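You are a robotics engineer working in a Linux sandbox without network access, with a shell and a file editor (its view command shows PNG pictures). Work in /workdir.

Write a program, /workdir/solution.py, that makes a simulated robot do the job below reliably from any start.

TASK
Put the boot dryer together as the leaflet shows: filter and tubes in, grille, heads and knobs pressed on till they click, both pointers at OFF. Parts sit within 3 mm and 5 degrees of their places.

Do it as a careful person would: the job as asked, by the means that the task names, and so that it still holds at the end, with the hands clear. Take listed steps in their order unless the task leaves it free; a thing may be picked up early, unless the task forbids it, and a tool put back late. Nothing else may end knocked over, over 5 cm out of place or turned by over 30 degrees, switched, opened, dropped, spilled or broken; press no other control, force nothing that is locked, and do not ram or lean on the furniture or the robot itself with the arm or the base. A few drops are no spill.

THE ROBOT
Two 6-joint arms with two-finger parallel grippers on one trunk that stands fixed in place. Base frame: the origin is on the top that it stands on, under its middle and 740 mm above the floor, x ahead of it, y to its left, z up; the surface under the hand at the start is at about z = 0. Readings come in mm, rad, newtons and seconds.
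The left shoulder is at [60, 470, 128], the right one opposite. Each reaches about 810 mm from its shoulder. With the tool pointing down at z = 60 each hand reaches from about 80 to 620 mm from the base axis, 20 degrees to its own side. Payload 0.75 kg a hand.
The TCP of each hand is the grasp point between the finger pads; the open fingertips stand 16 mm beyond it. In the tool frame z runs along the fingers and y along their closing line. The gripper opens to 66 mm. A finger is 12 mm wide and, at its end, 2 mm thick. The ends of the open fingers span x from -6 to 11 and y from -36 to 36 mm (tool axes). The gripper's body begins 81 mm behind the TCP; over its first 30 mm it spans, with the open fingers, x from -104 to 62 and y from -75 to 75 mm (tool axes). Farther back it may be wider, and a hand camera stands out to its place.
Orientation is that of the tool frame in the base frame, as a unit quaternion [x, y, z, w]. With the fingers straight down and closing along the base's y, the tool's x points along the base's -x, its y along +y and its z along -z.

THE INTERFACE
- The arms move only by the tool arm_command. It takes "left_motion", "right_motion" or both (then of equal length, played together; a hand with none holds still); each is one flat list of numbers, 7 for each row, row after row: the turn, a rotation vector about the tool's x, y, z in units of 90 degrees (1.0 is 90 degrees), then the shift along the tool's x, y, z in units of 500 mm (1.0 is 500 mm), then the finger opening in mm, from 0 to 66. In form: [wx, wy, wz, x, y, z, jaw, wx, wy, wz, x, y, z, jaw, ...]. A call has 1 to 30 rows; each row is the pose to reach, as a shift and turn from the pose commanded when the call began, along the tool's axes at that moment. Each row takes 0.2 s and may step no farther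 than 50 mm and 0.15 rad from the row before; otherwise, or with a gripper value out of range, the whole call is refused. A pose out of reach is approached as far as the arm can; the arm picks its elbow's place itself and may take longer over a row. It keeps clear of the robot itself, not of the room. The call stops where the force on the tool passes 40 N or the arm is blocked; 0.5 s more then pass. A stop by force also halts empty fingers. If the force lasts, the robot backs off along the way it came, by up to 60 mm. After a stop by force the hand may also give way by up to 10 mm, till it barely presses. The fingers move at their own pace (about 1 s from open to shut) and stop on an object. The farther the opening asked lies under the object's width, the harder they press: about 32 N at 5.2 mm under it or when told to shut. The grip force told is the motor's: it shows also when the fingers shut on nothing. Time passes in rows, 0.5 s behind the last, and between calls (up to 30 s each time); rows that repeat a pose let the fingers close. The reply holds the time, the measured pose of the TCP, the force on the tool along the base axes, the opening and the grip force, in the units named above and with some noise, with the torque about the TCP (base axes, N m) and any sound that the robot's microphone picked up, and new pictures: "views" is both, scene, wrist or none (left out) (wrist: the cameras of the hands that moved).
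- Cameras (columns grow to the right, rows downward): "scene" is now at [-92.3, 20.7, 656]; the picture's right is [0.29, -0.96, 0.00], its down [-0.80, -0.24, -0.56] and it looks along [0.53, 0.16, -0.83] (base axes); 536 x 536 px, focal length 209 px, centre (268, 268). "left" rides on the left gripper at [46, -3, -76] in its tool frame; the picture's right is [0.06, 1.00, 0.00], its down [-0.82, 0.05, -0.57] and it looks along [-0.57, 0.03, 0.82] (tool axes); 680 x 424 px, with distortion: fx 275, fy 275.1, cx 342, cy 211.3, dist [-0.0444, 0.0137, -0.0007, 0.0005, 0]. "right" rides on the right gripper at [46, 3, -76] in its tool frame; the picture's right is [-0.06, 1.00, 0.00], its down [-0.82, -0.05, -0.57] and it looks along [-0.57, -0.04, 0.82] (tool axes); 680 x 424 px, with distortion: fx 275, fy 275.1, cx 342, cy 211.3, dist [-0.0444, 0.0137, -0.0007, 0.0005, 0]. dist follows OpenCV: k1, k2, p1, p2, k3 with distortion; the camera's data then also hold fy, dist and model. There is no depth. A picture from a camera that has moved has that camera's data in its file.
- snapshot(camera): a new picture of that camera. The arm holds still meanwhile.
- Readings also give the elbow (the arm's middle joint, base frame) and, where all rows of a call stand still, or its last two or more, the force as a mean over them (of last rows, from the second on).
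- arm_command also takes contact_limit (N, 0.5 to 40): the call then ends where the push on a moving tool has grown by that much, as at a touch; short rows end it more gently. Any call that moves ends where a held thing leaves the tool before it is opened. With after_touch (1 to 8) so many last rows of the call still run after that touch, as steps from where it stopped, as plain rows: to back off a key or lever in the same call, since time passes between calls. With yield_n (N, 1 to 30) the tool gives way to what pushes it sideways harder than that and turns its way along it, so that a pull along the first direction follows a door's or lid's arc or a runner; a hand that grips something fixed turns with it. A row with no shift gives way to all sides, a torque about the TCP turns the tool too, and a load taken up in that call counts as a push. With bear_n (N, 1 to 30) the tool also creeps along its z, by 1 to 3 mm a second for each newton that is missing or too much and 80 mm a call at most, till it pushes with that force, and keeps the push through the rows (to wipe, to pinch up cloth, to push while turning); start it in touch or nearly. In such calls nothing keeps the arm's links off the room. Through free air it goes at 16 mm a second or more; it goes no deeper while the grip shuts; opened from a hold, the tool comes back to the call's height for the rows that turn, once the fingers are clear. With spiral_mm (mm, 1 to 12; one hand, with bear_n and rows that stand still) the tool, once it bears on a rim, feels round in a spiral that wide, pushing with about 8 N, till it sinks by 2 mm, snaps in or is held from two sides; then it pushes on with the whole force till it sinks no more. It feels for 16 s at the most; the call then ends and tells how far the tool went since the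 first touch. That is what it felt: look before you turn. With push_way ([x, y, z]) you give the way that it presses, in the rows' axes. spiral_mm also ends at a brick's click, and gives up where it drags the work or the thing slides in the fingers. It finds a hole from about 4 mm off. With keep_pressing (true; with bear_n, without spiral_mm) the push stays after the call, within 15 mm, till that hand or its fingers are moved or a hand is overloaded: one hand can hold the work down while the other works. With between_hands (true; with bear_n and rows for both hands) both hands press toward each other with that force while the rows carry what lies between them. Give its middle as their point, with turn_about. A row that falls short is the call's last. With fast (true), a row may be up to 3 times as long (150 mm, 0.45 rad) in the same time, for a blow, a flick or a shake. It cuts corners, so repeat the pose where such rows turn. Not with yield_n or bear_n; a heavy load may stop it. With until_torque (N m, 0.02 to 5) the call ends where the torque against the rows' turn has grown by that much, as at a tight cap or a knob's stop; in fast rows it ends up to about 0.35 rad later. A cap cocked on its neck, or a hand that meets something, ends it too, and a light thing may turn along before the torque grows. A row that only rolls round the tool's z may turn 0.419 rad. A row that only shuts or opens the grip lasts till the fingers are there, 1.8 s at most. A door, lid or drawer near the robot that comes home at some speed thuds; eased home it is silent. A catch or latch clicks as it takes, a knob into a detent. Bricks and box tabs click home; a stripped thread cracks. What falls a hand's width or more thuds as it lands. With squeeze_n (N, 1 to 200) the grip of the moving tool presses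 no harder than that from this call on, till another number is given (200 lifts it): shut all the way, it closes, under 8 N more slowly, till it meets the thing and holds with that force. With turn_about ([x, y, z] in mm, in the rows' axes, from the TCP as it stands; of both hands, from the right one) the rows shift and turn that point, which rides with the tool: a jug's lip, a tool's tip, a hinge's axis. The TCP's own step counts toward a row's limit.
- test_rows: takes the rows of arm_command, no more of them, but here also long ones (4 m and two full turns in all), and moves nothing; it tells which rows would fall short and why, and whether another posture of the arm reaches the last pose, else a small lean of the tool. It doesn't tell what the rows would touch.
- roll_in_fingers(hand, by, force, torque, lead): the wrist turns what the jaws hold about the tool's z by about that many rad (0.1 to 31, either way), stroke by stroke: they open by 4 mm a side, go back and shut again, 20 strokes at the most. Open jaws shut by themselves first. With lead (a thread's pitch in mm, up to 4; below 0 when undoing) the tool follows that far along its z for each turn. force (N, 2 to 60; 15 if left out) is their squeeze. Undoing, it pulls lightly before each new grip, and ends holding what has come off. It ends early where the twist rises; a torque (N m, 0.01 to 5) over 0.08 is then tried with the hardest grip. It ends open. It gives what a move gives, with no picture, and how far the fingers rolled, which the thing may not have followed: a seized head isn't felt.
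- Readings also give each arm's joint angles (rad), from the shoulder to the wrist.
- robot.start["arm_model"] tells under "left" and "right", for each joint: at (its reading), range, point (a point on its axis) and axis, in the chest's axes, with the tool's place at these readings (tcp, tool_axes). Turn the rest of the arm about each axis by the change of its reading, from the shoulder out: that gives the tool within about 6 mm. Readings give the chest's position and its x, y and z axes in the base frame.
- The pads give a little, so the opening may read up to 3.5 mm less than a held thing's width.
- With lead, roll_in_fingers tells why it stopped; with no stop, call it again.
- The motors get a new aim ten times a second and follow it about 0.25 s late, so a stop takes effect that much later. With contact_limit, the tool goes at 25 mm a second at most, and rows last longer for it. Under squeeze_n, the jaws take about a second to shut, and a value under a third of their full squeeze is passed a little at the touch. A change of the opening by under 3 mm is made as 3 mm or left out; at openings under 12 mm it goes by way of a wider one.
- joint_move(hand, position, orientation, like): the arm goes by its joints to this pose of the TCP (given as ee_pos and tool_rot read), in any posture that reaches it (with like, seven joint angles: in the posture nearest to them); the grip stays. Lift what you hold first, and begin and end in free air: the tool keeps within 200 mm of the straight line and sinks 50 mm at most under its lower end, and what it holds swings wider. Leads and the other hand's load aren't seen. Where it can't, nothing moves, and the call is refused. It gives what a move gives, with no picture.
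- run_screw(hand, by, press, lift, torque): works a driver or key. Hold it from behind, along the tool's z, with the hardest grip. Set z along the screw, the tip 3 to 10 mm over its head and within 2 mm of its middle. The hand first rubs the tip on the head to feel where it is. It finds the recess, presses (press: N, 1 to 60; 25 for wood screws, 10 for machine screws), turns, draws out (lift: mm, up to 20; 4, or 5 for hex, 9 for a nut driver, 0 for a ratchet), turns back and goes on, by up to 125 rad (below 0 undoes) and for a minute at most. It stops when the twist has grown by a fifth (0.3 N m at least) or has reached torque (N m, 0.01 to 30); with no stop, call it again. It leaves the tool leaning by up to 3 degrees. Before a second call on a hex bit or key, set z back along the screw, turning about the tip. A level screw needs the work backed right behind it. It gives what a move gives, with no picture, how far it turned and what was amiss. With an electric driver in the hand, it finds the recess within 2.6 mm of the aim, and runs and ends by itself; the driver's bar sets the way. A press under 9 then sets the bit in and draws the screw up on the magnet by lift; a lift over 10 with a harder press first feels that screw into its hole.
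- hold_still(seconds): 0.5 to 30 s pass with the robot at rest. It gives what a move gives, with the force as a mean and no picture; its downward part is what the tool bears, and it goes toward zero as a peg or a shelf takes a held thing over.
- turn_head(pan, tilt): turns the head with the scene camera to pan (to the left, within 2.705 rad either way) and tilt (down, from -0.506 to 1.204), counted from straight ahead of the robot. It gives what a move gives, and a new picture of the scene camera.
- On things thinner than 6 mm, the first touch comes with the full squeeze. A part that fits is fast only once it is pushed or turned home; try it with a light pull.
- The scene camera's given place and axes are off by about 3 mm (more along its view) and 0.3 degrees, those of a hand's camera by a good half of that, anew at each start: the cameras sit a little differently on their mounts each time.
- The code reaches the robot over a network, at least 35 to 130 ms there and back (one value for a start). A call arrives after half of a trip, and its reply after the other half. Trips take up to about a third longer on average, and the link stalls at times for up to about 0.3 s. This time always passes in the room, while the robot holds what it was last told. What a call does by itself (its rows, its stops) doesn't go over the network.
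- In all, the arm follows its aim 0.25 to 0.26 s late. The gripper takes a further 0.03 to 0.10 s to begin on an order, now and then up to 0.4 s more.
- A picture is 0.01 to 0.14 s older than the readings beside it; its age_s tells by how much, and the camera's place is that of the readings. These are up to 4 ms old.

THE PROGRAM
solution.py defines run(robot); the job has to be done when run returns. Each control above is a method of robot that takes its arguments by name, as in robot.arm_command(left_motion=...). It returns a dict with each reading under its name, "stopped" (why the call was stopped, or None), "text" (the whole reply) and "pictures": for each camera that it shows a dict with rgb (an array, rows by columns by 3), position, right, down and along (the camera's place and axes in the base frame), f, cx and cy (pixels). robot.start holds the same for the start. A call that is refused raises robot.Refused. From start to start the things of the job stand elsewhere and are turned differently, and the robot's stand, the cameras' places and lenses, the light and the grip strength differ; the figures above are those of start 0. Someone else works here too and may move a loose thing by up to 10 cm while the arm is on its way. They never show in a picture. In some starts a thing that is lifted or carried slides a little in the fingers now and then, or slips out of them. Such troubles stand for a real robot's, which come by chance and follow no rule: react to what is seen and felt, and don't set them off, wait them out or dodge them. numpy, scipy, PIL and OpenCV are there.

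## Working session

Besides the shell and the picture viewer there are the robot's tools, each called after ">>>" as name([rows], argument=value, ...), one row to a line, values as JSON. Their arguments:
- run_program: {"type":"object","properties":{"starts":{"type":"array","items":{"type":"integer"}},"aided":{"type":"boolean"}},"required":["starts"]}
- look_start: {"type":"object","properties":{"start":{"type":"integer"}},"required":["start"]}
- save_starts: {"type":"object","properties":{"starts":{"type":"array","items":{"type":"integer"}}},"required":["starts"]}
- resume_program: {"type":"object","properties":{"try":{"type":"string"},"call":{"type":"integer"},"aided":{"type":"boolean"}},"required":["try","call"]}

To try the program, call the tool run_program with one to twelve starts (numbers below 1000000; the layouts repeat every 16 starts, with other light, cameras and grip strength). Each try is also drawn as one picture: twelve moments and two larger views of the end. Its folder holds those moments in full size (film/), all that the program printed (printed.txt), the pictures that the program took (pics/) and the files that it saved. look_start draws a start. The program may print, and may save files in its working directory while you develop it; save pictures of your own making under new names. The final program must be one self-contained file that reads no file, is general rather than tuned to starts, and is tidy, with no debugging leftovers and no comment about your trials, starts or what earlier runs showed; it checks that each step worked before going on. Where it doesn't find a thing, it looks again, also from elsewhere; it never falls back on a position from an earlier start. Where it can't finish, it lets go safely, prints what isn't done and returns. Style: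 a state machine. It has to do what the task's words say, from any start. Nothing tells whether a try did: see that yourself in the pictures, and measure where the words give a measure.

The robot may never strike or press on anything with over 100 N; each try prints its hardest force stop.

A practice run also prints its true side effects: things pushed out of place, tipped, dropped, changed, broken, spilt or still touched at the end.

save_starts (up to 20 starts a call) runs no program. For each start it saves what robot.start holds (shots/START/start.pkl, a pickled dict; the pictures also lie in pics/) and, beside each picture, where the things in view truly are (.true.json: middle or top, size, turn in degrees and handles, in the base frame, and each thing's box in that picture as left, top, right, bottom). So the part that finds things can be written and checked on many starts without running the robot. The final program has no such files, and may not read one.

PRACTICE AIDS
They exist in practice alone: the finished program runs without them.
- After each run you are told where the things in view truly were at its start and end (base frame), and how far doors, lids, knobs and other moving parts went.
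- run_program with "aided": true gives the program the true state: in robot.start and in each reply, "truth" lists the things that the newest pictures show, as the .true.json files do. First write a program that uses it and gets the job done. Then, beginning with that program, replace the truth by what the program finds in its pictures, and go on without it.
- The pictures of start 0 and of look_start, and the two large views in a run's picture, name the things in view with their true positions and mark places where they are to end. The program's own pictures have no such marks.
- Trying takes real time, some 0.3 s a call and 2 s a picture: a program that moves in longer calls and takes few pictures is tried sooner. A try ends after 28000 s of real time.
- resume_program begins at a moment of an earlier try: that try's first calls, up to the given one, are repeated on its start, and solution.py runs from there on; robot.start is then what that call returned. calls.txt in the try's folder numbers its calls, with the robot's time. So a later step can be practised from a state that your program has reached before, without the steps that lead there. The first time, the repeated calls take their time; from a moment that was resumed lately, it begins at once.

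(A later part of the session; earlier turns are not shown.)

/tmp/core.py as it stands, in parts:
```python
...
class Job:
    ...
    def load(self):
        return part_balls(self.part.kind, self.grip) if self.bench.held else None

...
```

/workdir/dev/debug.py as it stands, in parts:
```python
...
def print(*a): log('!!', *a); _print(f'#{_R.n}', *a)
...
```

View /workdir/runs/034_start115/film.png

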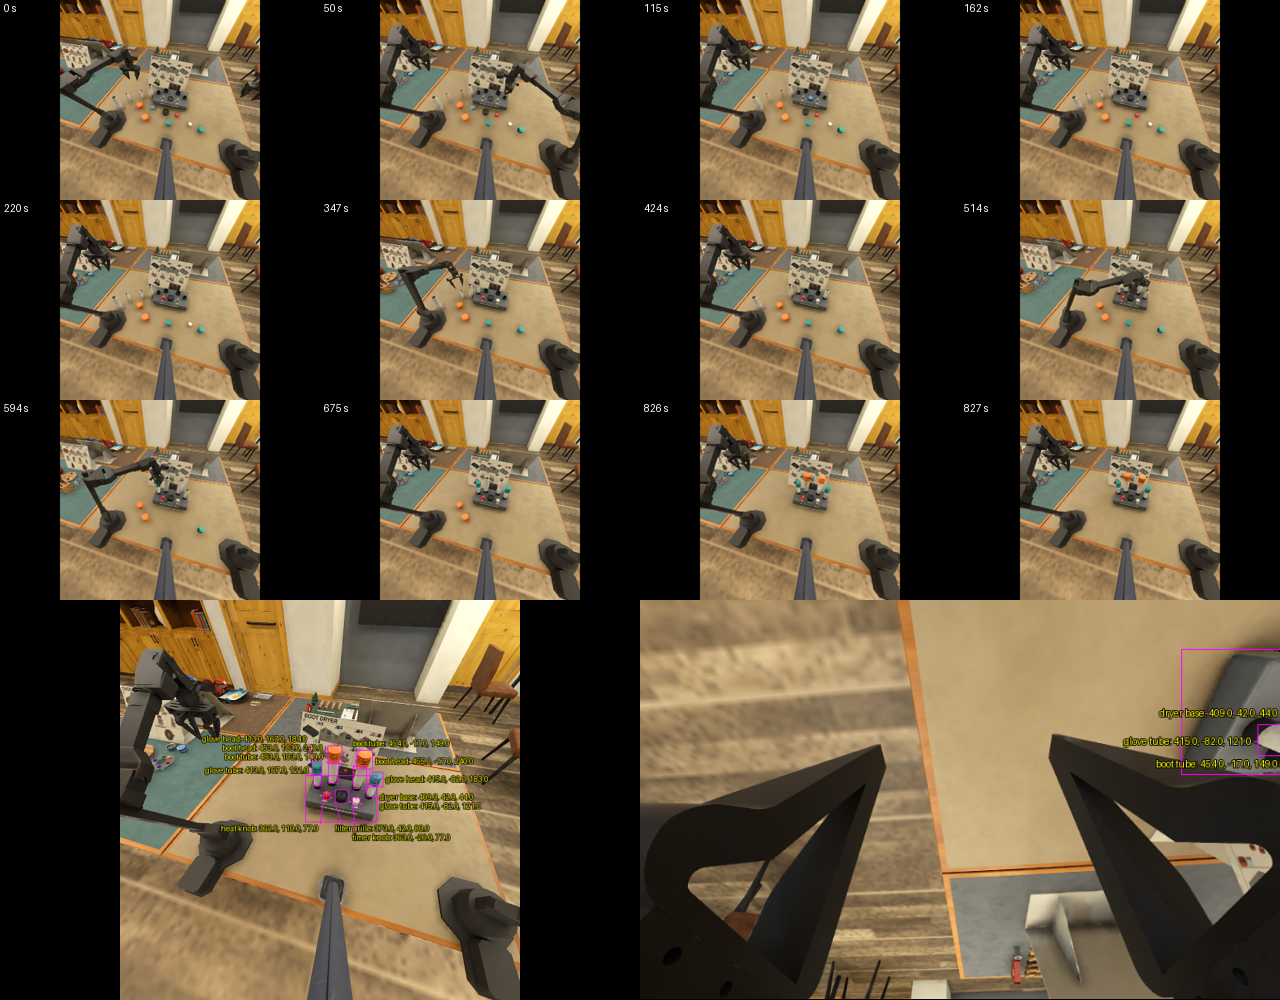

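```bash
cd /workdir && cat src/e_arm.py src/h_job.py
```

```text
# ---------------------------------------------------------------- where the hands truly are

class Calibration:
    """A Kalman filter over the errors of both arms and the poses of the dryer and of the part being watched.

    An arm's errors are its joint offsets, its sag, a shift of its base, its camera's mount, and a rest that
    fades as the hand travels.
    """
    REST = np.array([0.6] * 3 + [0.25 * DEG] * 3)
    ARM = np.r_[0.012, 0.012, 0.02, 0.05, 0.05, 0.05, 0.005, 0.012, 0.012, 0.012, 5, 5, 3, 1.2, 1.2, 1.5,
                0.004, 0.004, 0.004, REST]
    SLOTS = {"left": slice(0, 25), "right": slice(25, 50), "dryer": slice(50, 56), "part": slice(56, 62)}

    def __init__(self):
        self.state = np.zeros(62)
        self.covariance = spread(*self.ARM, *self.ARM, *np.ones(12))
        self.watched = {}

    def true_pose(self, arm, q, errors=None):
        errors = self.state[self.SLOTS[arm.side]] if errors is None else errors
        tool = arm.kinematics.forward(q + self.joint_errors(arm, q, errors))
        return moved(tool, errors[10:13]) @ from_twist(errors[13:19] + errors[19:])

    @staticmethod
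    def joint_errors(arm, q, errors):
        return errors[:6] + np.r_[0, errors[6:10] * arm.kinematics.gravity(q), 0]

    def readings_for(self, arm, pose):
        errors = self.state[self.SLOTS[arm.side]]
        true = q = arm.kinematics.solve(moved(pose @ inverse(from_twist(errors[13:19] + errors[19:])), -errors[10:13]))
        for _ in range(2):
            q = true - self.joint_errors(arm, q, errors)
        return q

    def travelled(self, arm, distance):
        rest = np.arange(62)[self.SLOTS[arm.side]][19:]
        kept = math.exp(-distance / 300)
        self.state[rest] *= kept
        self.covariance[rest] *= kept
        self.covariance[:, rest] *= kept
        self.covariance[rest, rest] += (1 - kept ** 2) * self.REST ** 2

    def forget(self, arm):
        self.reset(arm.side, spread(*self.ARM))

    def watch(self, slot, thing, covariance):
        """Starts afresh on a thing whose pose is known that well."""
        self.watched[slot] = thing
        self.reset(slot, covariance)

    def reset(self, slot, covariance):
        span = self.SLOTS[slot]
        self.state[span] = 0
        self.covariance[span] = 0
        self.covariance[:, span] = 0
        self.covariance[span, span] = covariance

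    def loosen(self, slot, covariance):
        self.covariance[self.SLOTS[slot], self.SLOTS[slot]] += covariance

    def expectation(self, arm, slot):
        """How the errors show as a twist of the watched thing, seen from the hand, and how large that may be."""
        span, pose = self.SLOTS[arm.side], self.watched[slot].pose
        errors = self.state[span]
        back = inverse(pose) @ self.true_pose(arm, arm.q)
        jacobian = np.zeros((6, 62))
        jacobian[:, self.SLOTS[slot]] = np.eye(6)
        jacobian[:, span] = np.array([to_twist(back @ inverse(self.true_pose(arm, arm.q, errors + nudge)) @ pose)
                                      for nudge in np.eye(25) * 1e-4]).T / 1e-4
        return jacobian, jacobian @ self.covariance @ jacobian.T

    def update(self, jacobian, expected, fit):
        gain = self.covariance @ jacobian.T @ inverse(expected)
        self.state += gain @ fit.twist
        self.covariance -= gain @ (expected - fit.covariance) @ gain.T
        self.covariance = (self.covariance + self.covariance.T) / 2
        for slot, thing in self.watched.items():
            thing.pose = thing.pose @ from_twist(self.state[self.SLOTS[slot]])
            self.state[self.SLOTS[slot]] = 0


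# ---------------------------------------------------------------- moving an arm

OPEN = 66.0
PAD = 8.0


class Hindered(Exception):
    """The work can't go on as planned."""


class Slipped(Hindered):
    """The held part has left the fingers."""


class Arm:
    """One arm. Its soft joints trail the command by their sag and by their friction, which both are allowed for."""
    SAG = np.array([0, 0.008, 0, 0, 0.004, 0])
    FRICTION = np.array([0.0025, 0.008, 0.005, 0.001, 0.002, 0.002])
    STIFFNESS = np.array([270, 270, 270, 90, 90, 90]) * 1000.0

    def __init__(self, robot, side, calibration):
        self.robot, self.side, self.calibration = robot, side, calibration
        start = robot.start
        self.kinematics = Kinematics(start["arm_model"][side], np.round(start["chest position"]))
        self.q = None
        self.read(start)
        self.command = self.reading.copy()
        self.drag = np.zeros(6)
        self.jaw = min(self.gap, OPEN)
        self.clicked = self.calibrated = False
        self.rest = self.kinematics.solve(shift(300, self.kinematics.shoulder[1] * 1.1, 350) @ spin(1, math.pi))
        self.view = View(start["pictures"][side])
        self.mount = inverse(self.reading) @ self.view.pose

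    def read(self, reply):
        side, before = self.side, self.q
        self.reading = make_pose(Rotation.from_quat(reply[side + "_tool_rot"]).as_matrix(), reply[side + "_ee_pos"])
        self.q = self.kinematics.solve(self.reading)
        self.gap = reply[side + "_finger_gap"]
        self.force = np.array(reply[side + "_contact_force"])
        if before is not None:
            self.calibration.travelled(self, 1 + np.abs(self.q - before) @ (300, 300, 300, 100, 100, 50))

    @property
    def pose(self):
        return self.calibration.true_pose(self, self.q)

    @property
    def parked(self):
        return np.abs(self.q - self.rest).max() < 0.2

    def margin(self, q):
        """How far true joint angles are from the limits that the plans keep to."""
        return self.kinematics.margin(q - self.calibration.state[Calibration.SLOTS[self.side]][:6])

    def play(self, poses, **options):
        """Commands the poses, one for each row, in the readings' own frame."""
        for first in range(0, len(poses), 30):
            batch, rows = poses[first:first + 30], []
            trail = self.kinematics.solve(self.command) - self.q - self.drag
            for pose in batch:
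                twist = to_twist(inverse(self.command) @ pose)
                rows += [*(twist[3:] / (math.pi / 2)), *(twist[:3] / 500), self.jaw]
            reply = self.robot.arm_command(**{self.side + "_motion": [float(value) for value in rows]}, **options)
            self.read(reply)
            for sound in re.findall(r"\b(snap|pop)\b", "".join(re.findall("heard:.*", reply["text"]))):
                self.clicked = sound == "snap"
            for change in np.diff(self.kinematics.solve(np.array([self.command, *batch])), axis=0):
                self.drag = np.clip(self.drag + change, -self.FRICTION, self.FRICTION)
            self.command = batch[-1]
            if "now the measured one" in reply["text"]:
                self.command = self.reading.copy()
            elif "out of reach" in reply["text"]:
                self.command = self.kinematics.forward(self.q + trail + self.drag)
            if reply["stopped"] and "left the tool" in reply["stopped"]:
                raise Slipped("the part slipped out of the fingers")
            if reply["stopped"]:
                raise Hindered(f"the {self.side} arm was stopped: {reply['stopped']}")

    def check_arrival(self, command):
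        if np.linalg.norm((self.kinematics.forward(self.q - self.SAG + self.drag) - command)[:3, 3]) > 22:
            raise Hindered(f"the {self.side} arm is held up")

    def glide(self, goal, step=20.0, rest=1):
        """Takes the command along a straight line."""
        twist = to_twist(inverse(self.command) @ goal)
        count = max(1, math.ceil(max(np.linalg.norm(twist[:3]) / step, np.linalg.norm(twist[3:]) / 0.1)))
        self.play([self.command @ from_twist(twist * (row + 1) / count) for row in range(count)] + [goal] * rest)

    def travel(self, route):
        """Runs through joint readings on straight lines in joint space, easing in and out at each."""
        poses, start = [], self.kinematics.solve(self.command)
        for goal in route:
            goal, count = goal - self.SAG + self.FRICTION * np.sign(goal - start), 1
            while True:
                share = np.linspace(0, 1, count + 1)
                share -= 0.6 * np.sin(2 * math.pi * share) / (2 * math.pi)
                leg = self.kinematics.forward(start + share[:, None] * (goal - start))
                steps = inverse(leg[:-1]) @ leg[1:]
                if (np.linalg.norm(steps[:, :3, 3], axis=1).max() < 32 and np.abs(goal - start).max() / count < 0.12
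                        and Rotation.from_matrix(steps[:, :3, :3]).magnitude().max() < 0.13):
                    break
                count += 1
            poses += [*leg[1:], leg[-1]]
            start = goal
        self.play(poses)
        self.check_arrival(poses[-1])

    def trail_toward(self, pose):
        """How far the joints will trail their command on the way to a true pose."""
        way = self.calibration.readings_for(self, pose) - self.q
        turnover = (self.FRICTION * np.sign(way) - self.drag) * np.minimum(np.abs(way) / 0.005, 1)
        return self.kinematics.solve(self.command) - self.q + turnover

    def reaches(self, pose):
        """Whether the hand can go to a true pose in a straight line."""
        goal = self.calibration.readings_for(self, pose)
        return (lean(inverse(self.pose) @ pose) < 0.5 and np.abs(goal - self.q).max() < 1.2
                and self.kinematics.margin(goal) > -0.25)

    def move(self, pose, step=20.0):
        """Moves a short way through free air to a true pose."""
        if not self.reaches(pose):
            raise Hindered(f"the {self.side} hand can't get there in a straight line")
        command = self.kinematics.forward(self.calibration.readings_for(self, pose) + self.trail_toward(pose))
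        self.glide(command, step)
        self.check_arrival(command)

    def settle(self, pose, point, across, tries=5):
        """Moves to a true pose and corrects till a point of the tool's frame is that near its place, sideways."""
        for _ in range(tries):
            self.move(pose)
            miss = apply(self.pose, point) - apply(pose, point)
            if np.hypot(*miss[:2]) < across and abs(miss[2]) < 1.5:
                break

    def push(self, pose, trail, force):
        """Aims at a true pose with the trail of free air, and loads the joints so that the pads press straight down."""
        goal = self.calibration.readings_for(self, pose)
        heights = (self.kinematics.forward(goal + 1e-4 * np.eye(7, 6, -1)) @ (0, 0, PAD, 1))[:, 2]
        torque = -force * (heights[1:] - heights[0]) / 1e-4
        self.glide(self.kinematics.forward(goal + trail + torque / self.STIFFNESS), step=6)

    def relax(self):
        """Takes the command back to where the arm is, so that it presses on nothing."""
        self.glide(self.kinematics.forward(self.q - self.SAG), step=8)
        self.drag[:] = 0

    def set_jaw(self, opening):
        self.jaw = opening
        self.play([self.command], squeeze_n=200)

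    def ease_grip(self):
        """Lets the fingers press so lightly, till they are next set, that they can slide along what they hold."""
        self.play([self.command] * 2, squeeze_n=2)

    def look(self):
        self.view = view = View(self.robot.snapshot(camera=self.side)["pictures"][self.side])
        self.reading = view.pose @ inverse(self.mount)
        self.q = self.kinematics.solve(self.reading)
        view.pose = self.pose @ self.mount
        view.cover_fingers(self.mount, self.gap)
        return view


# ---------------------------------------------------------------- the job

class Job:
    """A state machine: each state is a method that does one stage of the work and returns the next state."""
    SETBACKS = 8
    HARDEST_PUSH = 33.0

    def __init__(self, robot):
        self.robot = robot
        self.calibration = Calibration()
        self.arms = [Arm(robot, side, self.calibration) for side in ("left", "right")]
        self.bench = Bench(robot, self.arms, self.calibration)
        self.planner = Planner(self.arms, self.bench.things)
        self.step = self.part = self.tool = self.grip = self.aside = self.turn = None
        self.setbacks = self.rounds = self.misses = self.tamps = self.unfound = 0

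    def run(self):
        state = self.stow
        while state:
            try:
                state = state()
            except (Hindered, self.robot.Refused) as trouble:
                print(f"{state.__name__}: {trouble}")
                self.setbacks += 1
                if state == self.give_up:
                    break
                if state in (self.approach, self.take):
                    self.planner.shunned.append(self.part.pose @ self.tool)
                if isinstance(trouble, Slipped) and self.bench.held:
                    state = self.follow_slip
                else:
                    state = self.recover if self.setbacks < self.SETBACKS else self.give_up
        undone = [step.kind.name for step in self.bench.steps if not step.part or not self.at_off(step)]
        print("Not done: " + ", ".join(undone) if undone else "The boot dryer is put together.")

    # ------------------------------------------------------------ helpers

    @property
    def load(self):
        return part_balls(self.part.kind, self.grip) if self.bench.held else None

    def go(self, arm, pose):
        load = self.load if arm is self.arm else None
        route = self.planner.route(arm, pose, arm.gap, load, without=(self.bench.held,))
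        if route is None:
            raise Hindered(f"no free way for the {arm.side} arm")
        arm.travel(route)

    def park(self, keep=None):
        for arm in self.arms:
            if arm is not keep and not arm.parked:
                self.go(arm, arm.kinematics.forward(arm.rest))
        if self.bench.held:
            self.part.pose = self.arm.pose @ self.grip

    def back_off(self, arm):
        """Draws the hand back along its fingers, if they are empty, and then up, as far as there is room."""
        holding = arm is self.arm and self.bench.held
        for back, rise in ((0, 40),) if holding else ((50, 0), (0, 50)):
            pose = moved(arm.pose @ shift(z=-back), rise * UP)
            q = arm.kinematics.solve(np.array([arm.pose, pose]))
            room = self.planner.clearance(arm, q, arm.gap, without=(self.bench.held,))
            if arm.reaches(pose) and (holding or arm.margin(q[1]) > -0.06) and room[1] > min(room[0] - 2, 10):
                arm.move(pose)

    def would_see(self, arm, pose):
        """The hand camera's view, without a picture, from a pose of the tool."""
        view = copy.copy(arm.view)
        view.pose, view.covered, view.blockers = pose @ arm.mount, np.zeros_like(view.covered), self.bench.things
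        view.cover_fingers(arm.mount, arm.gap)
        return view

    def viewpoint(self, arm, thing, poses, extra=0.0):
        """The one of the tool poses from which the hand camera sees the thing best, or None."""
< truncated lines 322-574 >
...me} can't be gripped")

    def inspect(self):
        """Looks at an end of a part that has fallen over, to tell its top from its foot."""
        part = self.part
        part.inspected, middle = True, (part.pose @ part.kind.middle)[:3, 3]
        poses = np.array([shift(*middle) @ spin(2, bearing * DEG) @ shift(x, 0, z) @ spin(1, math.pi - tilt * DEG)
                          for bearing, tilt, x, z in grid(range(0, 360, 20), (15, 30, 45), (0, 35), (55, 90, 130))])
        for arm in sorted(self.arms, key=lambda arm: np.linalg.norm(arm.kinematics.shoulder - middle)):
            end_on = np.abs(unit((poses @ arm.mount)[:, :3, 3] - middle) @ part.pose[:3, 2])
            pose = self.viewpoint(arm, part, poses[end_on > 0.5], 4 * (1 - end_on[end_on > 0.5]))
            if pose is not None:
                self.look_at_part(arm, pose, margin=0)
                break
        return self.choose

    def look_at_part(self, arm, pose, margin):
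        """Brings a hand to the pose and finds how the part lies: its place, its ends and its pointer."""
        part, bench = self.part, self.bench
        self.park(keep=arm)
        self.calibration.watch("part", part, doubt_about(part, 4, 0.06))
        self.go(arm, pose)
        view = arm.look()
        if not bench.observe(arm, view, "part"):
            bench.lose(part)
            raise Hindered(f"the {part.kind.name} isn't where it was")
        if right_way_round(view, part) < -margin:
            part.pose, part.aimed = part.pose @ part.kind.flip, False
            self.calibration.watch("part", part, doubt_about(part, 2, 0.03))
        if part.kind.pointer and lean(part.pose) < 40 * DEG:
            self.read_pointer(view, part)

    def approach(self):
        """Brings the hand before the part and checks that it is there and how it is turned."""
        arm, part, bench = self.arm, self.part, self.bench
        expected, aimed, dryer = part.pose, part.aimed, bench.dryer.pose[:3, 3]
        self.open_up(part.pose @ self.tool, Planner.STANDOFF)
        self.look_at_part(arm, part.pose @ self.tool @ shift(z=-Planner.STANDOFF), margin=15)
        if part is self.step.part:
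            self.step.sits = spin(2, heading(inverse(bench.goal(self.step)) @ part.pose))
        bench.find_fixtures(bench.scene())
        if np.linalg.norm(bench.dryer.pose[:3, 3] - dryer) > 10:
            raise Hindered("the dryer has been moved")
        for step in bench.steps:
            if step.kind is part.kind and part in bench.loose and not step.part and bench.host(step):
                if self.entered(step, inverse(bench.goal(step)) @ part.pose):
                    self.step, arm.clicked = step, False
                    return self.verify
        turned = part.aimed > aimed or np.linalg.norm(to_twist(inverse(expected) @ part.pose)[3:]) > 12 * DEG
        cramped = self.planner.pick_costs(arm, part, self.tool[None], slack=3.0)[0] == np.inf
        return self.choose if turned or cramped else self.take

    def take(self):
        """Closes in on the part and grips it."""
        arm, part = self.arm, self.part
        arm.move(part.pose @ self.tool @ shift(z=-34))
        if not self.bench.observe(arm, arm.look(), "part"):
            raise Hindered(f"the {part.kind.name} isn't where it was")
        pose = part.pose @ self.tool
        arm.settle(pose @ shift(z=-27), PAD * UP, 1.5, tries=2)
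        arm.move(pose @ shift(z=-10), step=10)
        arm.settle(pose, PAD * UP, 1.2, tries=3)
        arm.set_jaw(0)
        if abs(arm.gap - (2 * part.kind.radius - 1.5)) > 4:
            raise Hindered(f"the fingers haven't closed on the {part.kind.name}")
        grip = inverse(arm.pose) @ part.pose
        self.grip = from_twist([0, 0, 0, *np.cross(grip[:3, 2], unit(grip[:3, 2] * (1, 0, 1)))]) @ grip
        self.grip[1, 3] = 0
        self.bench.held, arm.clicked = part, part is self.step.part
        return self.twist if arm.clicked else self.lift

    def lift(self):
        """Lifts the part. One that lay on the deck may have turned a knob, so the pointers are to be read again."""
        if support(self.arm.pose[:3, 3], self.bench.dryer):
            for step in self.bench.steps:
                if step.part:
                    step.part.aimed = False
        self.arm.move(moved(self.arm.pose, 45 * UP))
        self.look_in_hand()
        return self.deliver

    def carry(self):
        """Takes the part to its host and checks that the host is there."""
        arm, step, bench = self.arm, self.step, self.bench
        self.turn = self.planner.arrival(arm, self.part, bench.goal(step), inverse(self.grip))
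        if self.turn is None:
            return self.put_aside
        self.calibration.loosen("dryer", spread(1, 1, 0.01, 1e-4, 1e-4, 0.004))
        if step.below:
            self.calibration.watch("part", step.below.part, spread(2, 2, 1.5, 0.02, 0.02, 0.001))
        entry = self.over(step.entry)
        offsets = grid((-30, 0, 30), (-50, 0, 50), (22, 55))
        facing = spin(2, math.atan2(entry[1, 1], entry[0, 1]) + math.pi / 2)
        poses = np.array([moved(entry, offset) for offset in apply(facing, offsets)])
        pose = self.viewpoint(arm, bench.host(step), poses, np.linalg.norm(offsets, axis=1) / 40)
        self.go(arm, self.over(step.entry + 22) if pose is None else pose)
        view = self.look_in_hand()
        if self.fingertips > max(self.part.kind.grips) + 12:
            return self.put_aside
        seen = bench.observe(arm, view, self.host_slot)
        if seen is False:
            self.calibration.loosen(self.host_slot, spread(5, 5, 0.1, 0.001, 0.001, 0.02))
            seen = bench.observe(arm, view, self.host_slot)
        if not seen and not bench.dryer_stayed(bench.scene()):
            raise Hindered("the dryer has been moved")
        if seen is False:
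            host = bench.host(step)
            if step.below:
                bench.lose(host)
            raise Hindered(f"the {host.kind.name} isn't where it was")
        return self.align

    def align(self):
        """Sets the part right over its entry or, after misses, at further points of a spiral round it."""
        arm, entry = self.arm, self.step.entry
        radius, bearing = 1.4 * math.sqrt(max(self.misses - 1, 0) % 9), 2.4 * self.misses
        self.turn = spin(2, bearing) @ shift(radius) @ spin(2, heading(self.turn) - bearing)
        arm.move(self.over(entry + 20))
        arm.move(self.over(entry + 11))
        self.bench.observe(arm, self.look_in_hand(), self.host_slot)
        arm.move(self.over(entry + 6))
        arm.settle(self.over(entry + 3), self.grip[:3, 3], 0.8)
        return self.press

    def press(self):
        """Lowers the part into its seat: till it clicks if it is of that kind, and a tube till it stands upright."""
        arm, step, kind = self.arm, self.step, self.part.kind
        floor = max(-3.5, step.entry + 1 - self.fingertips) if kind.proud else -3.5
        for _ in range(4):
            height = self.lower(floor, step.entry, self.HARDEST_PUSH if kind.clicks else 8)
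            missed = not arm.clicked and not (kind.proud and height < max(floor, 0) + 1.8)
            if not missed:
                break
            arm.relax()
            self.bench.observe(arm, self.look_in_hand(), self.host_slot)
            sits = inverse(self.bench.goal(step)) @ self.part.pose
            height, slant = sits[2, 3], lean(sits)
            missed = height > (step.entry - 2 if kind.proud else 6) or slant > 4 * DEG or np.hypot(*sits[:2, 3]) > 5
            if not kind.bore or height > 12:
                break
            self.turn = shift(*sits[:2, 3]) @ spin(2, heading(self.turn))
            if height < 1.5 and slant < 1.5 * DEG:
                break
        if not missed:
            return self.stroke if kind.bore or step.below else self.release
        self.misses += 1
        if self.misses % 5 == 0:
            raise Hindered(f"the {kind.name} doesn't go in")
        return self.align

    def stroke(self):
        """Slides the fingers lightly down a tube or its head and opens them while they still bear down.

        That leaves the tube standing flat, so that it neither rocks nor drops in its collar.
        """
        arm, part = self.arm, self.part
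        arm.relax()
        arm.ease_grip()
        height = arm.pose[2, 3] - self.over(0)[2, 3]
        poses = np.array([self.over(height - way) for way in np.linspace(2, np.clip(self.fingertips - 6, 2, 22), 5)])
        part.pose = self.bench.goal(self.step) @ self.turn
        free = self.planner.clearance(arm, arm.kinematics.solve(poses), arm.gap, between=part) > 3
        if free[0]:
            arm.move(poses[0])
            arm.move(poses[free][-1], step=4)
            self.grip = inverse(arm.pose) @ part.pose
        self.let_go()
        return self.verify

    def release(self):
        """Takes the push off the part and lets go of it."""
        self.arm.relax()
        self.let_go()
        return self.verify

    def twist(self):
        """Turns a knob that sits on its shaft toward OFF."""
        arm, knob = self.arm, self.part
        self.look_in_hand()
        goal = self.next_pose(self.step)
        turn = self.planner.arrival(arm, knob, goal, inverse(self.grip))
        goal = goal if turn is None else goal @ turn
        axis, pose = shift(*knob.pose[:3, 3]), arm.pose
        for _ in range(3):
            angle = heading(inverse(knob.pose) @ goal)
            if abs(angle) < 0.8 * DEG:
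                break
            count = math.ceil(abs(angle) / (5 * DEG))
            for _ in range(count):
                pose = axis @ spin(2, angle / count) @ inverse(axis) @ pose
                arm.push(pose, -arm.SAG, 0.0)
            self.look_in_hand()
        return self.release

    def verify(self):
        """Looks whether the part sits in its place."""
        arm, step, part, bench = self.arm, self.step, self.part, self.bench
        view = arm.look()
        bench.observe(arm, view, "dryer")
        part.pose = bench.goal(step) @ spin(2, heading(inverse(bench.goal(step)) @ part.pose))
        self.calibration.watch("part", part, spread(1.5, 1.5, 3, 0.05, 0.05, 0.001))
        seen = bench.observe(arm, view, "part")
        if part.kind.pointer:
            self.read_pointer(view, part)
        sits = inverse(bench.goal(step)) @ part.pose
        entered = seen and self.entered(step, sits)
        down = entered and lean(sits) < 4 * DEG and sits[2, 3] < (2.5 if part.kind.bore else 1 + 0.5 * self.tamps)
        seated = (arm.clicked and seen is not False) or (down and (self.tamps > 1 or not part.kind.clicks))
        if entered and not seated and self.tamps < 3:
            return self.tamp
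        if not seated:
            step.part = None
            if not seen:
                bench.lose(part)
            raise Hindered(f"the {part.kind.name} doesn't sit in its place")
        if part is not step.part:
            self.setbacks = self.rounds = 0
        step.part, step.sits = part, spin(2, heading(sits))
        return self.survey

    def tamp(self):
        """Pushes a part that stands proud of its seat home, with the fingertips on its top."""
        arm, part = self.arm, self.part
        goal, rotation = self.bench.goal(self.step), arm.pose[:3, :3]
        corner = min((rotation @ (x, 0, 16) for x in (-6, 11)), key=lambda corner: corner[2])
        high_side = -part.pose[:3, 2] * (1, 1, 0) / max(lean(part.pose), 6 * DEG) * (0 if part.kind.bore else 10)
        spot = apply(goal, part.kind.height * UP) + high_side
        self.turn, self.grip = np.eye(4), inverse(make_pose(rotation, spot - corner)) @ goal
        proud = part.pose[2, 3] - goal[2, 3] + part.kind.radius * lean(part.pose)
        self.tamps += 1
        arm.set_jaw(2 * part.kind.bore)
        arm.move(self.over(proud + 15))
        arm.settle(self.over(proud + 4), self.grip[:3, 3], 1.5, tries=2)
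        self.lower(-3.5, np.inf, self.HARDEST_PUSH if part.kind.clicks or self.tamps > 1 else 16)
        arm.relax()
        arm.move(moved(arm.pose, 12 * UP) @ shift(z=-25))
        self.open_up(arm.pose)
        return self.verify

    def put_aside(self):
        """Sets the held part down at a free spot of the table."""
        arm, part = self.arm, self.part
        for rest in ([] if self.aside is None else [self.aside]) + self.planner.rests(part):
            self.aside, self.turn = rest, self.planner.arrival(arm, part, rest, inverse(self.grip))
            if self.turn is not None:
                break
        else:
            raise Hindered(f"there is no place for the {part.kind.name}")
        self.go(arm, self.over(45))
        self.look_in_hand()
        arm.move(self.over(20))
        arm.move(self.over(8))
        self.lower(-3.5, np.inf, 5)
        arm.relax()
        self.let_go()
        part.pose = self.aside @ self.turn if lean(self.aside) < 1 else self.aside
        part.aimed &= lean(self.aside) < 1
        return self.survey

    def follow_slip(self):
        """Looks at the seat if the part has left the fingers right over it; else the part counts as missing."""
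        arm, part, bench = self.arm, self.part, self.bench
        bench.held = None
        hovered = inverse(bench.goal(self.step)) @ arm.pose @ self.grip if self.deliver == self.carry else None
        if hovered is not None and np.hypot(*hovered[:2, 3]) < 12 and lean(hovered) < 15 * DEG:
            self.turn = spin(2, heading(hovered))
            part.pose = bench.goal(self.step) @ self.turn
            self.open_up(arm.pose, 30)
            arm.move(arm.pose @ shift(z=-30))
            self.go(arm, self.over(0) @ shift(z=-Planner.STANDOFF))
            return self.verify
        bench.lose(part)
        return self.recover

    def recover(self):
        """Frees the hands after a setback, so that the table can be looked over afresh."""
        self.planner.floor = 0.0
        for arm in self.arms:
            if not arm.parked:
                arm.relax()
                if arm is self.arm and self.bench.held and arm.clicked:
                    return self.release
                if arm is self.arm and self.part and not self.bench.held:
                    self.open_up(arm.pose)
                self.back_off(arm)
        return self.survey

    def give_up(self):
        """Puts down what is held, at a free spot or else right below the hand, and takes the hands away."""
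        if self.bench.held:
            with contextlib.suppress(Hindered, self.robot.Refused):
                self.put_aside()
        if self.bench.held:
            self.aside, self.turn = self.arm.pose @ self.grip, np.eye(4)
            self.aside[2, 3] = 0
            with contextlib.suppress(Hindered, self.robot.Refused):
                self.lower(-3.5, np.inf, 5)
                self.arm.relax()
            self.let_go()
        self.park()


def run(robot):
    Job(robot).run()
```

```bash
cd /workdir && wc -l runs/034_start115/calls.txt && sed -n 1,140p runs/034_start115/calls.txt | cut -c1-200; ls runs/034_start115/pics | head -60
```

```text
578 runs/034_start115/calls.txt
1 3.8 s arm_command
2 6.8 s arm_command
3 6.9 s snapshot
4 21.4 s arm_command
5 21.5 s snapshot
6 24.9 s arm_command
7 25.0 s snapshot
8 29.4 s arm_command
9 29.5 s snapshot
10 35.8 s arm_command
11 35.9 s snapshot
12 42.1 s arm_command
13 42.2 s snapshot
14 45.8 s arm_command
15 45.8 s snapshot
16 50.2 s arm_command
17 50.3 s snapshot
18 56.9 s arm_command
19 57.0 s snapshot
20 58.1 s arm_command
21 63.7 s arm_command
22 63.8 s snapshot
23 64.0 s snapshot
24 65.5 s arm_command
25 65.5 s snapshot
26 66.7 s arm_command
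27 67.8 s arm_command
28 68.8 s arm_command
29 70.5 s arm_command
30 72.0 s arm_command
31 72.0 s snapshot
32 76.0 s arm_command
33 76.1 s snapshot
34 77.5 s arm_command
35 78.5 s arm_command
36 78.5 s snapshot
37 79.8 s arm_command
38 80.8 s arm_command
39 81.7 s arm_command
40 82.7 s arm_command
41 83.7 s arm_command
42 84.7 s arm_command
43 85.8 s arm_command
44 86.8 s arm_command
45 88.2 s arm_command
46 89.4 s arm_command
47 91.4 s arm_command
48 91.5 s snapshot
49 93.3 s arm_command
50 94.5 s arm_command
51 95.5 s arm_command
52 96.4 s arm_command
53 97.8 s arm_command
54 98.8 s arm_command
55 99.8 s arm_command
56 100.8 s arm_command
57 101.8 s arm_command
58 102.8 s arm_command
59 103.7 s arm_command
60 105.3 s arm_command
61 106.7 s arm_command
62 108.3 s arm_command
63 108.4 s snapshot
64 115.3 s arm_command
65 116.1 s arm_command
66 116.1 s snapshot
67 124.0 s arm_command
68 125.4 s arm_command
69 125.5 s snapshot
70 125.7 s snapshot
71 127.0 s arm_command
72 127.0 s snapshot
73 128.1 s arm_command
74 129.3 s arm_command
75 130.3 s arm_command
76 131.8 s arm_command
77 133.2 s arm_command
78 133.2 s snapshot
79 136.6 s arm_command
80 136.7 s snapshot
81 138.1 s arm_command
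82 139.1 s arm_command
83 139.2 s snapshot
84 140.4 s arm_command
85 141.4 s arm_command
86 142.4 s arm_command
87 143.4 s arm_command
88 144.4 s arm_command
89 145.4 s arm_command
90 146.4 s arm_command
91 147.3 s arm_command
92 148.3 s arm_command
93 149.3 s arm_command
94 150.3 s arm_command
95 151.9 s arm_command
96 152.9 s arm_command
97 154.9 s arm_command
98 155.0 s snapshot
99 161.8 s arm_command
100 161.8 s snapshot
101 164.0 s arm_command
102 170.7 s arm_command
103 173.1 s arm_command
104 173.2 s snapshot
105 173.5 s snapshot
106 174.9 s arm_command
107 176.3 s arm_command
108 176.4 s snapshot
109 176.7 s snapshot
110 177.9 s arm_command
111 178.0 s snapshot
112 179.1 s arm_command
113 180.1 s arm_command
114 181.4 s arm_command
115 182.4 s arm_command
116 183.4 s arm_command
117 184.4 s arm_command
118 185.6 s arm_command
119 187.0 s arm_command
120 187.1 s snapshot
121 192.0 s arm_command
122 192.1 s snapshot
123 193.6 s arm_command
124 194.5 s arm_command
125 194.6 s snapshot
126 195.9 s arm_command
127 196.9 s arm_command
128 198.1 s arm_command
129 199.1 s arm_command
130 200.1 s arm_command
131 201.1 s arm_command
132 202.0 s arm_command
133 203.0 s arm_command
134 204.0 s arm_command
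135 205.0 s arm_command
136 206.0 s arm_command
137 207.0 s arm_command
138 207.9 s arm_command
139 209.7 s arm_command
140 210.7 s arm_command
000_left.json
000_left.png
000_right.json
000_right.png
000_scene.json
000_scene.png
004_scene.json
004_scene.png
007_left.json
007_left.png
009_left.json
009_left.png
012_left.json
012_left.png
015_scene.json
015_scene.png
018_right.json
018_right.png
020_right.json
020_right.png
023_right.json
023_right.png
026_scene.json
026_scene.png
030_left.json
030_left.png
031_scene.json
031_scene.png
033_left.json
033_left.png
040_left.json
040_left.png
043_left.json
043_left.png
046_left.json
046_left.png
060_left.json
060_left.png
078_left.json
078_left.png
082_scene.json
082_scene.png
086_left.json
086_left.png
087_scene.json
087_scene.png
089_left.json
089_left.png
096_left.json
096_left.png
098_left.json
098_left.png
101_left.json
101_left.png
118_left.json
118_left.png
121_scene.json
121_scene.png
126_left.json
126_left.png
```

```bash
cd /workdir && python3 - <<'E'
import json,glob,os
for f in sorted(glob.glob('runs/034_start115/pics/*.json')):
    d=json.load(open(f))
    if 'scene' in f: print(os.path.basename(f)); continue
    print(os.path.basename(f), [round(x) for x in d['position']], [round(x,2) for x in d['along']])
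E
cat dev/debug.py | head -120; cat dev/build.sh
```

```text
000_left.json [327, 368, 316] [0.56, 0.04, -0.83]
000_right.json [350, -468, 311] [0.56, -0.04, -0.83]
000_scene.json
004_scene.json
007_left.json [303, 171, 301] [0.52, -0.57, -0.64]
009_left.json [371, 205, 267] [0.08, -0.69, -0.72]
012_left.json [322, 96, 306] [0.69, -0.15, -0.71]
015_scene.json
018_right.json [286, -132, 300] [0.47, 0.61, -0.64]
020_right.json [241, -79, 305] [0.68, 0.22, -0.7]
023_right.json [391, -121, 269] [0.01, 0.68, -0.74]
026_scene.json
030_left.json [209, 214, 165] [0.66, -0.26, -0.7]
031_scene.json
033_left.json [214, 211, 124] [0.66, -0.26, -0.71]
040_left.json [218, 210, 134] [0.65, -0.26, -0.72]
043_left.json [334, 91, 192] [0.44, -0.54, -0.72]
046_left.json [336, 93, 181] [0.44, -0.55, -0.72]
060_left.json [330, 100, 211] [0.43, -0.54, -0.72]
078_left.json [342, 85, 204] [0.43, -0.53, -0.73]
082_scene.json
086_left.json [196, 128, 147] [0.58, -0.58, -0.57]
087_scene.json
089_left.json [200, 122, 110] [0.56, -0.58, -0.59]
096_left.json [209, 114, 121] [0.56, -0.58, -0.58]
098_left.json [328, 102, 179] [0.51, -0.63, -0.59]
101_left.json [328, 101, 169] [0.5, -0.64, -0.58]
118_left.json [317, 116, 192] [0.51, -0.63, -0.59]
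121_scene.json
126_left.json [207, 42, 145] [0.44, -0.69, -0.58]
127_scene.json
130_left.json [208, 13, 156] [0.48, -0.51, -0.71]
131_scene.json
133_left.json [214, 6, 121] [0.46, -0.5, -0.73]
143_left.json [215, 1, 125] [0.46, -0.5, -0.73]
145_left.json [337, 164, 190] [0.33, -0.62, -0.71]
148_left.json [334, 165, 178] [0.33, -0.62, -0.71]
168_left.json [330, 175, 204] [0.34, -0.62, -0.71]
171_scene.json
174_right.json [174, -220, 160] [0.37, 0.59, -0.72]
175_scene.json
177_right.json [168, -218, 160] [0.39, 0.57, -0.72]
178_scene.json
180_right.json [172, -215, 126] [0.36, 0.57, -0.73]
187_right.json [173, -209, 134] [0.36, 0.57, -0.74]
190_right.json [370, -115, 192] [-0.0, 0.67, -0.74]
193_right.json [368, -84, 182] [-0.01, 0.69, -0.73]
212_right.json [369, -94, 206] [-0.02, 0.67, -0.74]
216_scene.json
218_left.json [246, 436, 231] [0.56, -0.09, -0.82]
219_scene.json
221_left.json [248, 443, 195] [0.55, -0.09, -0.83]
227_left.json [247, 443, 205] [0.56, -0.09, -0.83]
231_left.json [328, 199, 267] [0.35, -0.43, -0.83]
234_left.json [386, 204, 260] [0.36, -0.43, -0.83]
259_left.json [385, 204, 226] [0.35, -0.44, -0.83]
267_left.json [386, 202, 254] [0.34, -0.42, -0.84]
269_scene.json
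272_left.json [454, 420, 159] [-0.63, -0.71, -0.32]
273_scene.json
275_left.json [439, 404, 126] [-0.65, -0.7, -0.29]
282_left.json [425, 391, 138] [-0.65, -0.71, -0.28]
286_left.json [301, -13, 205] [0.58, -0.75, -0.3]
289_left.json [358, -10, 196] [0.58, -0.75, -0.31]
317_left.json [359, -8, 167] [0.58, -0.76, -0.31]
322_left.json [363, -14, 171] [0.57, -0.73, -0.38]
330_left.json [345, 14, 186] [0.57, -0.73, -0.38]
333_scene.json
335_left.json [324, 298, 264] [0.68, -0.45, -0.58]
336_scene.json
338_left.json [335, 294, 228] [0.67, -0.46, -0.59]
344_left.json [343, 288, 237] [0.67, -0.46, -0.59]
347_left.json [396, 151, 302] [0.64, -0.51, -0.58]
350_left.json [397, 148, 288] [0.63, -0.51, -0.58]
369_left.json [394, 151, 258] [0.65, -0.51, -0.57]
376_left.json [384, 164, 282] [0.63, -0.5, -0.6]
379_scene.json
381_left.json [262, 466, 260] [-0.09, 0.03, -1.0]
382_scene.json
384_left.json [239, 470, 232] [-0.11, 0.04, -0.99]
390_left.json [217, 470, 250] [-0.1, 0.04, -0.99]
393_left.json [483, 31, 343] [0.07, -0.03, -1.0]
396_left.json [441, -10, 295] [0.07, -0.02, -1.0]
412_left.json [437, -10, 269] [0.09, -0.03, -1.0]
420_left.json [407, 2, 282] [0.07, -0.02, -1.0]
424_scene.json
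427_left.json [139, 85, 167] [0.25, -0.65, -0.71]
428_scene.json
430_left.json [140, 75, 128] [0.24, -0.65, -0.72]
437_left.json [141, 71, 136] [0.24, -0.64, -0.73]
439_left.json [334, 169, 292] [0.54, -0.43, -0.73]
442_left.json [367, 206, 287] [0.54, -0.43, -0.72]
471_left.json [360, 212, 302] [0.54, -0.43, -0.72]
473_scene.json
475_right.json [133, -154, 155] [0.43, -0.73, -0.54]
476_scene.json
478_right.json [138, -167, 123] [0.42, -0.72, -0.56]
484_right.json [144, -181, 130] [0.42, -0.72, -0.55]
487_right.json [400, -165, 283] [0.61, 0.51, -0.6]
490_right.json [368, -131, 278] [0.61, 0.53, -0.59]
517_right.json [352, -141, 286] [0.61, 0.52, -0.6]
519_scene.json
521_left.json [225, 189, 140] [0.27, 0.88, -0.4]
522_scene.json
524_left.json [229, 209, 106] [0.27, 0.88, -0.4]
530_left.json [234, 227, 119] [0.27, 0.88, -0.4]
533_left.json [359, 118, 324] [0.69, -0.57, -0.44]
536_left.json [391, 156, 320] [0.69, -0.57, -0.45]
565_left.json [372, 175, 326] [0.68, -0.56, -0.47]
567_scene.json
570_right.json [174, 71, 103] [-0.11, 0.97, -0.23]
571_scene.json
573_right.json [161, 96, 82] [-0.11, 0.97, -0.22]
587_scene.json
590_right.json [363, -58, 306] [0.57, 0.79, -0.23]
593_right.json [402, -94, 296] [0.57, 0.8, -0.16]
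618_right.json [380, -126, 289] [0.56, 0.81, -0.17]
621_scene.json

# ================= development wrapper =================
import pickle as _pk, os as _os, time as _time
np.set_printoptions(precision=1, suppress=True, linewidth=200)
_LOG = open('trace.txt', 'w') if __name__ != 'solution' or not _os.path.exists('dev') else None
_print = print
def log(*a): _print(*a, file=_LOG, flush=True)
def print(*a): log('!!', *a); _print(f'#{_R.n}', *a)
class _Rec:
    def __init__(s, robot):
        s._r = robot; s.start = robot.start; s.Refused = robot.Refused; s.log = [('start', {}, s._strip(robot.start))]; s.n = 0; s.truth = robot.start.get('truth'); s.clock = 0
    def _strip(s, r):
        r = dict(r)
        if 'pictures' in r: r['pictures'] = {c: {k: (v if k != 'rgb' else int(np.asarray(v)[::7, ::7].astype(int).sum())) for k, v in p.items()} for c, p in r['pictures'].items()}
        return r
    def __getattr__(s, name):
        def call(**kw):
            r = getattr(s._r, name)(**kw); s.n += 1; s.log.append((name, kw, s._strip(r)))
            s.truth = r.get('truth', s.truth); s.clock = r.get('clock', s.clock)
            if name != 'snapshot':
                extra = [l for l in r['text'].split('\n') if not l.startswith(('clock', 'left_', 'right_', 'chest', 'head pan', 'left joints allow', 'right joints allow'))]
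                if extra or r['stopped']: log(f'   #{s.n} t={s.clock} {name}', {k: v for k, v in kw.items() if 'motion' not in k}, '|', ' / '.join(extra)[:300])
            return r
        return call
_R = None
_fit_thing = fit_thing
def fit_thing(view, thing, covariance):
    f = _fit_thing(view, thing, covariance)
    if f: log(f'   #{_R.n} fit{"" if view.size[0] == 680 else "-scene"} {thing.kind.name}: m={f.matched:.2f} n={f.count} s={f.score:.2f} d={f.twist[:3]} {np.degrees(f.twist[3:])}')
    else: log(f'   #{_R.n} fit {thing.kind.name}: none')
    _R.fits.append((_R.n, thing.kind.name, thing.pose.copy(), covariance, view.pose.copy(), [(o.kind.name, o.pose.copy()) for o in view.blockers if o is not thing], f and dict(vars(f))))
    return f
def _tr(p):
    c = apply(p.pose, (0, 0, p.kind.height / 2)); T = [o for o in (_R.truth or []) if o['name'] == p.kind.name]
    if not T: return ''
    o = min(T, key=lambda o: np.linalg.norm(o['centre'] - c)); return f" truth {o['centre']} yaw {o['yaw']} tilt {o['tilt']}"
def _desc(p): return f"{p.kind.name}@{apply(p.pose, (0, 0, p.kind.height / 2))} lean {lean(p.pose) / DEG:.0f} yaw {heading(p.pose) / DEG:.1f}"
def _wrap(cls, name, after=None, before=None):
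    f = getattr(cls, name)
    def g(self, *a, **k):
        if before: before(self, *a, **k)
        r = f(self, *a, **k)
        if after: after(self, r, *a, **k)
        return r
    g.__name__ = name; setattr(cls, name, g)
def _state(name):
    def before(j):
        log(f'#{_R.n} t={_R.clock} cpu={_time.process_time():.0f} {name.upper()}' + (f' {j.arm.side} {_desc(j.part)} tilt {180 - lean(j.tool) / DEG:.0f} aside={j.aside is not None}' if name == 'approach' else ''))
        _R.states.append((_R.n, name, [(t.kind.name, t.pose.copy()) for t in j.bench.things]))
    _wrap(Job, name, before=before)
for _n in 'stow survey calibrate search choose inspect approach take lift carry align press stroke release twist verify tamp put_aside follow_slip recover give_up'.split(): _state(_n)
_wrap(PartSearch, 'find', lambda s, r, kinds, least: log(f'   #{_R.n} search', [k.name for k in kinds] if len(kinds) < 5 else len(kinds), least, *[f'\n      {_desc(p)} r={p.rating:.2f}{_tr(p)}' for p in r]))
_wrap(Bench, 'lose', lambda s, r, p: log('   lost', _desc(p)))
_wrap(Arm, 'settle', lambda s, r, pose, point, *a, **k: log('   settled', apply(s.pose, point) - apply(pose, point), np.degrees(to_twist(s.pose @ inverse(pose))[3:]), f'#{_R.n}'))
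_wrap(Arm, 'push', lambda s, r, pose, trail, force: log(f'   #{_R.n} push {force:.0f} h={s.pose[2, 3] - _J.over(0)[2, 3]:.1f} off', apply(s.pose, _J.grip[:3, 3])[:2] - apply(pose, _J.grip[:3, 3])[:2], 'F', s.force, 'gap', s.gap))
_wrap(Job, 'look_in_hand', lambda j, r: log('   pads in part', apply(inverse(j.grip), PAD * UP), 'gap', j.arm.gap, _desc(j.part), _tr(j.part)))
_wrap(Job, 'verify', lambda j, r: log('   RESULT', _desc(j.part), 'rel', (inverse(j.bench.goal(j.step)) @ j.part.pose)[:3, 3], r.__name__, f'turn {heading(inverse(j.bench.goal(j.step)) @ j.part.pose) / DEG:.1f}', _tr(j.part)))
def run(robot):
    global _R, _J
    _R = _Rec(robot); _R.fits = []; _R.states = []
    try: _J = Job(_R); _J.run()
    except Exception:
        import traceback; log(traceback.format_exc()); raise
    finally: _pk.dump((_R.log, _R.fits), open('log.pkl', 'wb')); _pk.dump(_R.states, open('states.pkl', 'wb')); _print(f'calls {_R.n} cpu {_time.process_time():.0f}')
#!/bin/bash
# build.sh [dev|final] [ext.py]
cd /workdir
if [ "$1" = final ]; then cat src/*.py > solution.py; else cat src/*.py $2 dev/debug.py | sed 's/^            found.append(part)$/            found.append(part); part.rating = max(ratings)/' > solution.py; fi
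python3 -c "import solution"
```

```bash
cd /workdir && P=runs/034_start115/pics && python3 dev/mont.py /tmp/m.png 2 1 0 $P/567_scene.png $P/571_scene.png $P/570_right.png $P/573_right.png $P/587_scene.png $P/590_right.png; sed -n 520,560p runs/034_start115/calls.txt; sed -n 1,80p src/f_plan.py
```

```text
520 729.6 s arm_command
521 731.5 s arm_command
522 733.2 s arm_command
523 733.3 s snapshot
524 739.6 s arm_command
525 739.7 s snapshot
526 747.0 s arm_command
527 752.1 s arm_command
528 752.2 s snapshot
529 752.5 s snapshot
530 753.7 s arm_command
531 753.8 s snapshot
532 754.9 s arm_command
533 756.1 s arm_command
534 757.1 s arm_command
535 758.6 s arm_command
536 760.0 s arm_command
537 761.5 s arm_command
538 762.9 s arm_command
539 764.5 s arm_command
540 765.9 s arm_command
541 767.5 s arm_command
542 768.9 s arm_command
543 775.8 s arm_command
544 780.0 s arm_command
545 780.0 s snapshot
546 786.9 s arm_command
547 788.5 s arm_command
548 788.6 s snapshot
549 790.4 s arm_command
550 791.4 s arm_command
551 791.5 s snapshot
552 792.8 s arm_command
553 793.8 s arm_command
554 794.8 s arm_command
555 795.8 s arm_command
556 796.8 s arm_command
557 797.8 s arm_command
558 798.8 s arm_command
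559 799.7 s arm_command
560 800.9 s arm_command
# ---------------------------------------------------------------- planning

POST = (np.array([0.0, 0.0, 0.0]), np.array([-160.0, 0.0, 640.0]), 42.0)
POST_FOOT = (0, 0, 50, -10, 12)


def hand_balls(gap):
    """Balls (x, y, z, radius) that cover the hand. The camera guides the fingertips, so they need less room."""
    finger = [(x, gap / 2 + y, z, radius) for y, z, radius, xs in (
        (1, 15, -3, (-5, 10)), (4, 2, -1, (-5, 9)), (8, -14, 5, (-7, 9)), (14, -32, 13, (-8, 10)),
        (22, -55, 21, (-4, 4))) for x in xs]
    body = [(x, y, -96, 15) for x in (-50, -18, 15, 47) for y in (-60, -30, 0, 30, 60)]
    body += [(x, y, z, 16) for x, z in ((-88, -98), (-95, -118)) for y in (-15, 15)]
    body += [(46, 0, -84, 14), (0, -62, -87, 14), (0, 62, -87, 14)]
    wrist = [(0, 0, -135, 48), (-60, 0, -135, 40), (0, 0, -190, 50)]
    return np.array(finger + [(x, -y, z, radius) for x, y, z, radius in finger] + body + wrist, float)


def part_balls(kind, pose):
    angles = np.arange(8) * math.pi / 4
    heights = np.linspace(3, kind.height - 3, 2 + int(kind.height // 35))
    points = [((kind.radius - 3) * math.cos(a), (kind.radius - 3) * math.sin(a), z) for a in angles for z in heights]
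    return np.c_[apply(pose, points), np.full(len(points), 4.0)]


def box_distance(excess):
    return np.linalg.norm(np.maximum(excess, 0), axis=-1) + np.minimum(excess.max(-1), 0)


def cylinder_distance(points, x, y, radius, bottom, top):
    return box_distance(np.stack([np.hypot(points[..., 0] - x, points[..., 1] - y) - radius,
                                  np.abs(points[..., 2] - (bottom + top) / 2) - (top - bottom) / 2], -1))


def rod_distance(points, start, end, radius):
    axis = end - start
    share = np.clip(((points - start) * axis).sum(-1) / (axis ** 2).sum(-1), 0, 1)
    return np.linalg.norm(points - start - share[..., None] * axis, axis=-1) - radius


def thing_distance(points, thing):
    own = apply(inverse(thing.pose), points)
    if thing.kind is LEAFLET:
        return LEAFLET.distance(own)
    if thing.kind is HOUSING:
        box = box_distance(np.abs(own - (HOUSING.LOW + HOUSING.HIGH) / 2) - (HOUSING.HIGH - HOUSING.LOW) / 2)
        return np.min([box] + [cylinder_distance(own, *solid) for solid in HOUSING.solids + HOUSING.SHAFTS], 0)
    return cylinder_distance(own, 0, 0, thing.kind.radius, 0, thing.kind.height)


def grip_pose(tilt, tips):
    """The tool's pose in a part's frame, leaning toward x, with the fingertips that far above the part's bottom."""
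    overhang = (16 - PAD) * math.cos(tilt) + max(11 * math.sin(tilt), -6 * math.sin(tilt))
    return shift(z=tips + overhang) @ spin(1, math.pi - tilt) @ shift(z=-PAD)


def opening_for(kind):
    return min(OPEN, 2 * kind.radius + 12)


@dataclass
class Grasp:
    """An arm and its tool's pose in the frame of the part to be picked up, or a stack of such poses."""
    arm: Arm
    tool: np.ndarray
    cost: float


class Planner:
    """Finds grasps and routes that keep the arms clear of everything known. It works with true joint angles.

    The hands stay above its floor. After setbacks it shuns the tool poses at which a pick has failed, its whim adds
    a random share to the costs, and its daring is how much less room than usual will do to pick a part up.
    """
    ROOM = 5.0
    STANDOFF = 70.0
    TILTS = np.array([10, 20, 0, 30, 37, 44, 50, 57, -12, 65, -25, 75, 90, -40, -55, -70, -90]) * DEG
    BEARINGS = np.arange(30) * 12 * DEG

    def __init__(self, arms, things):
```

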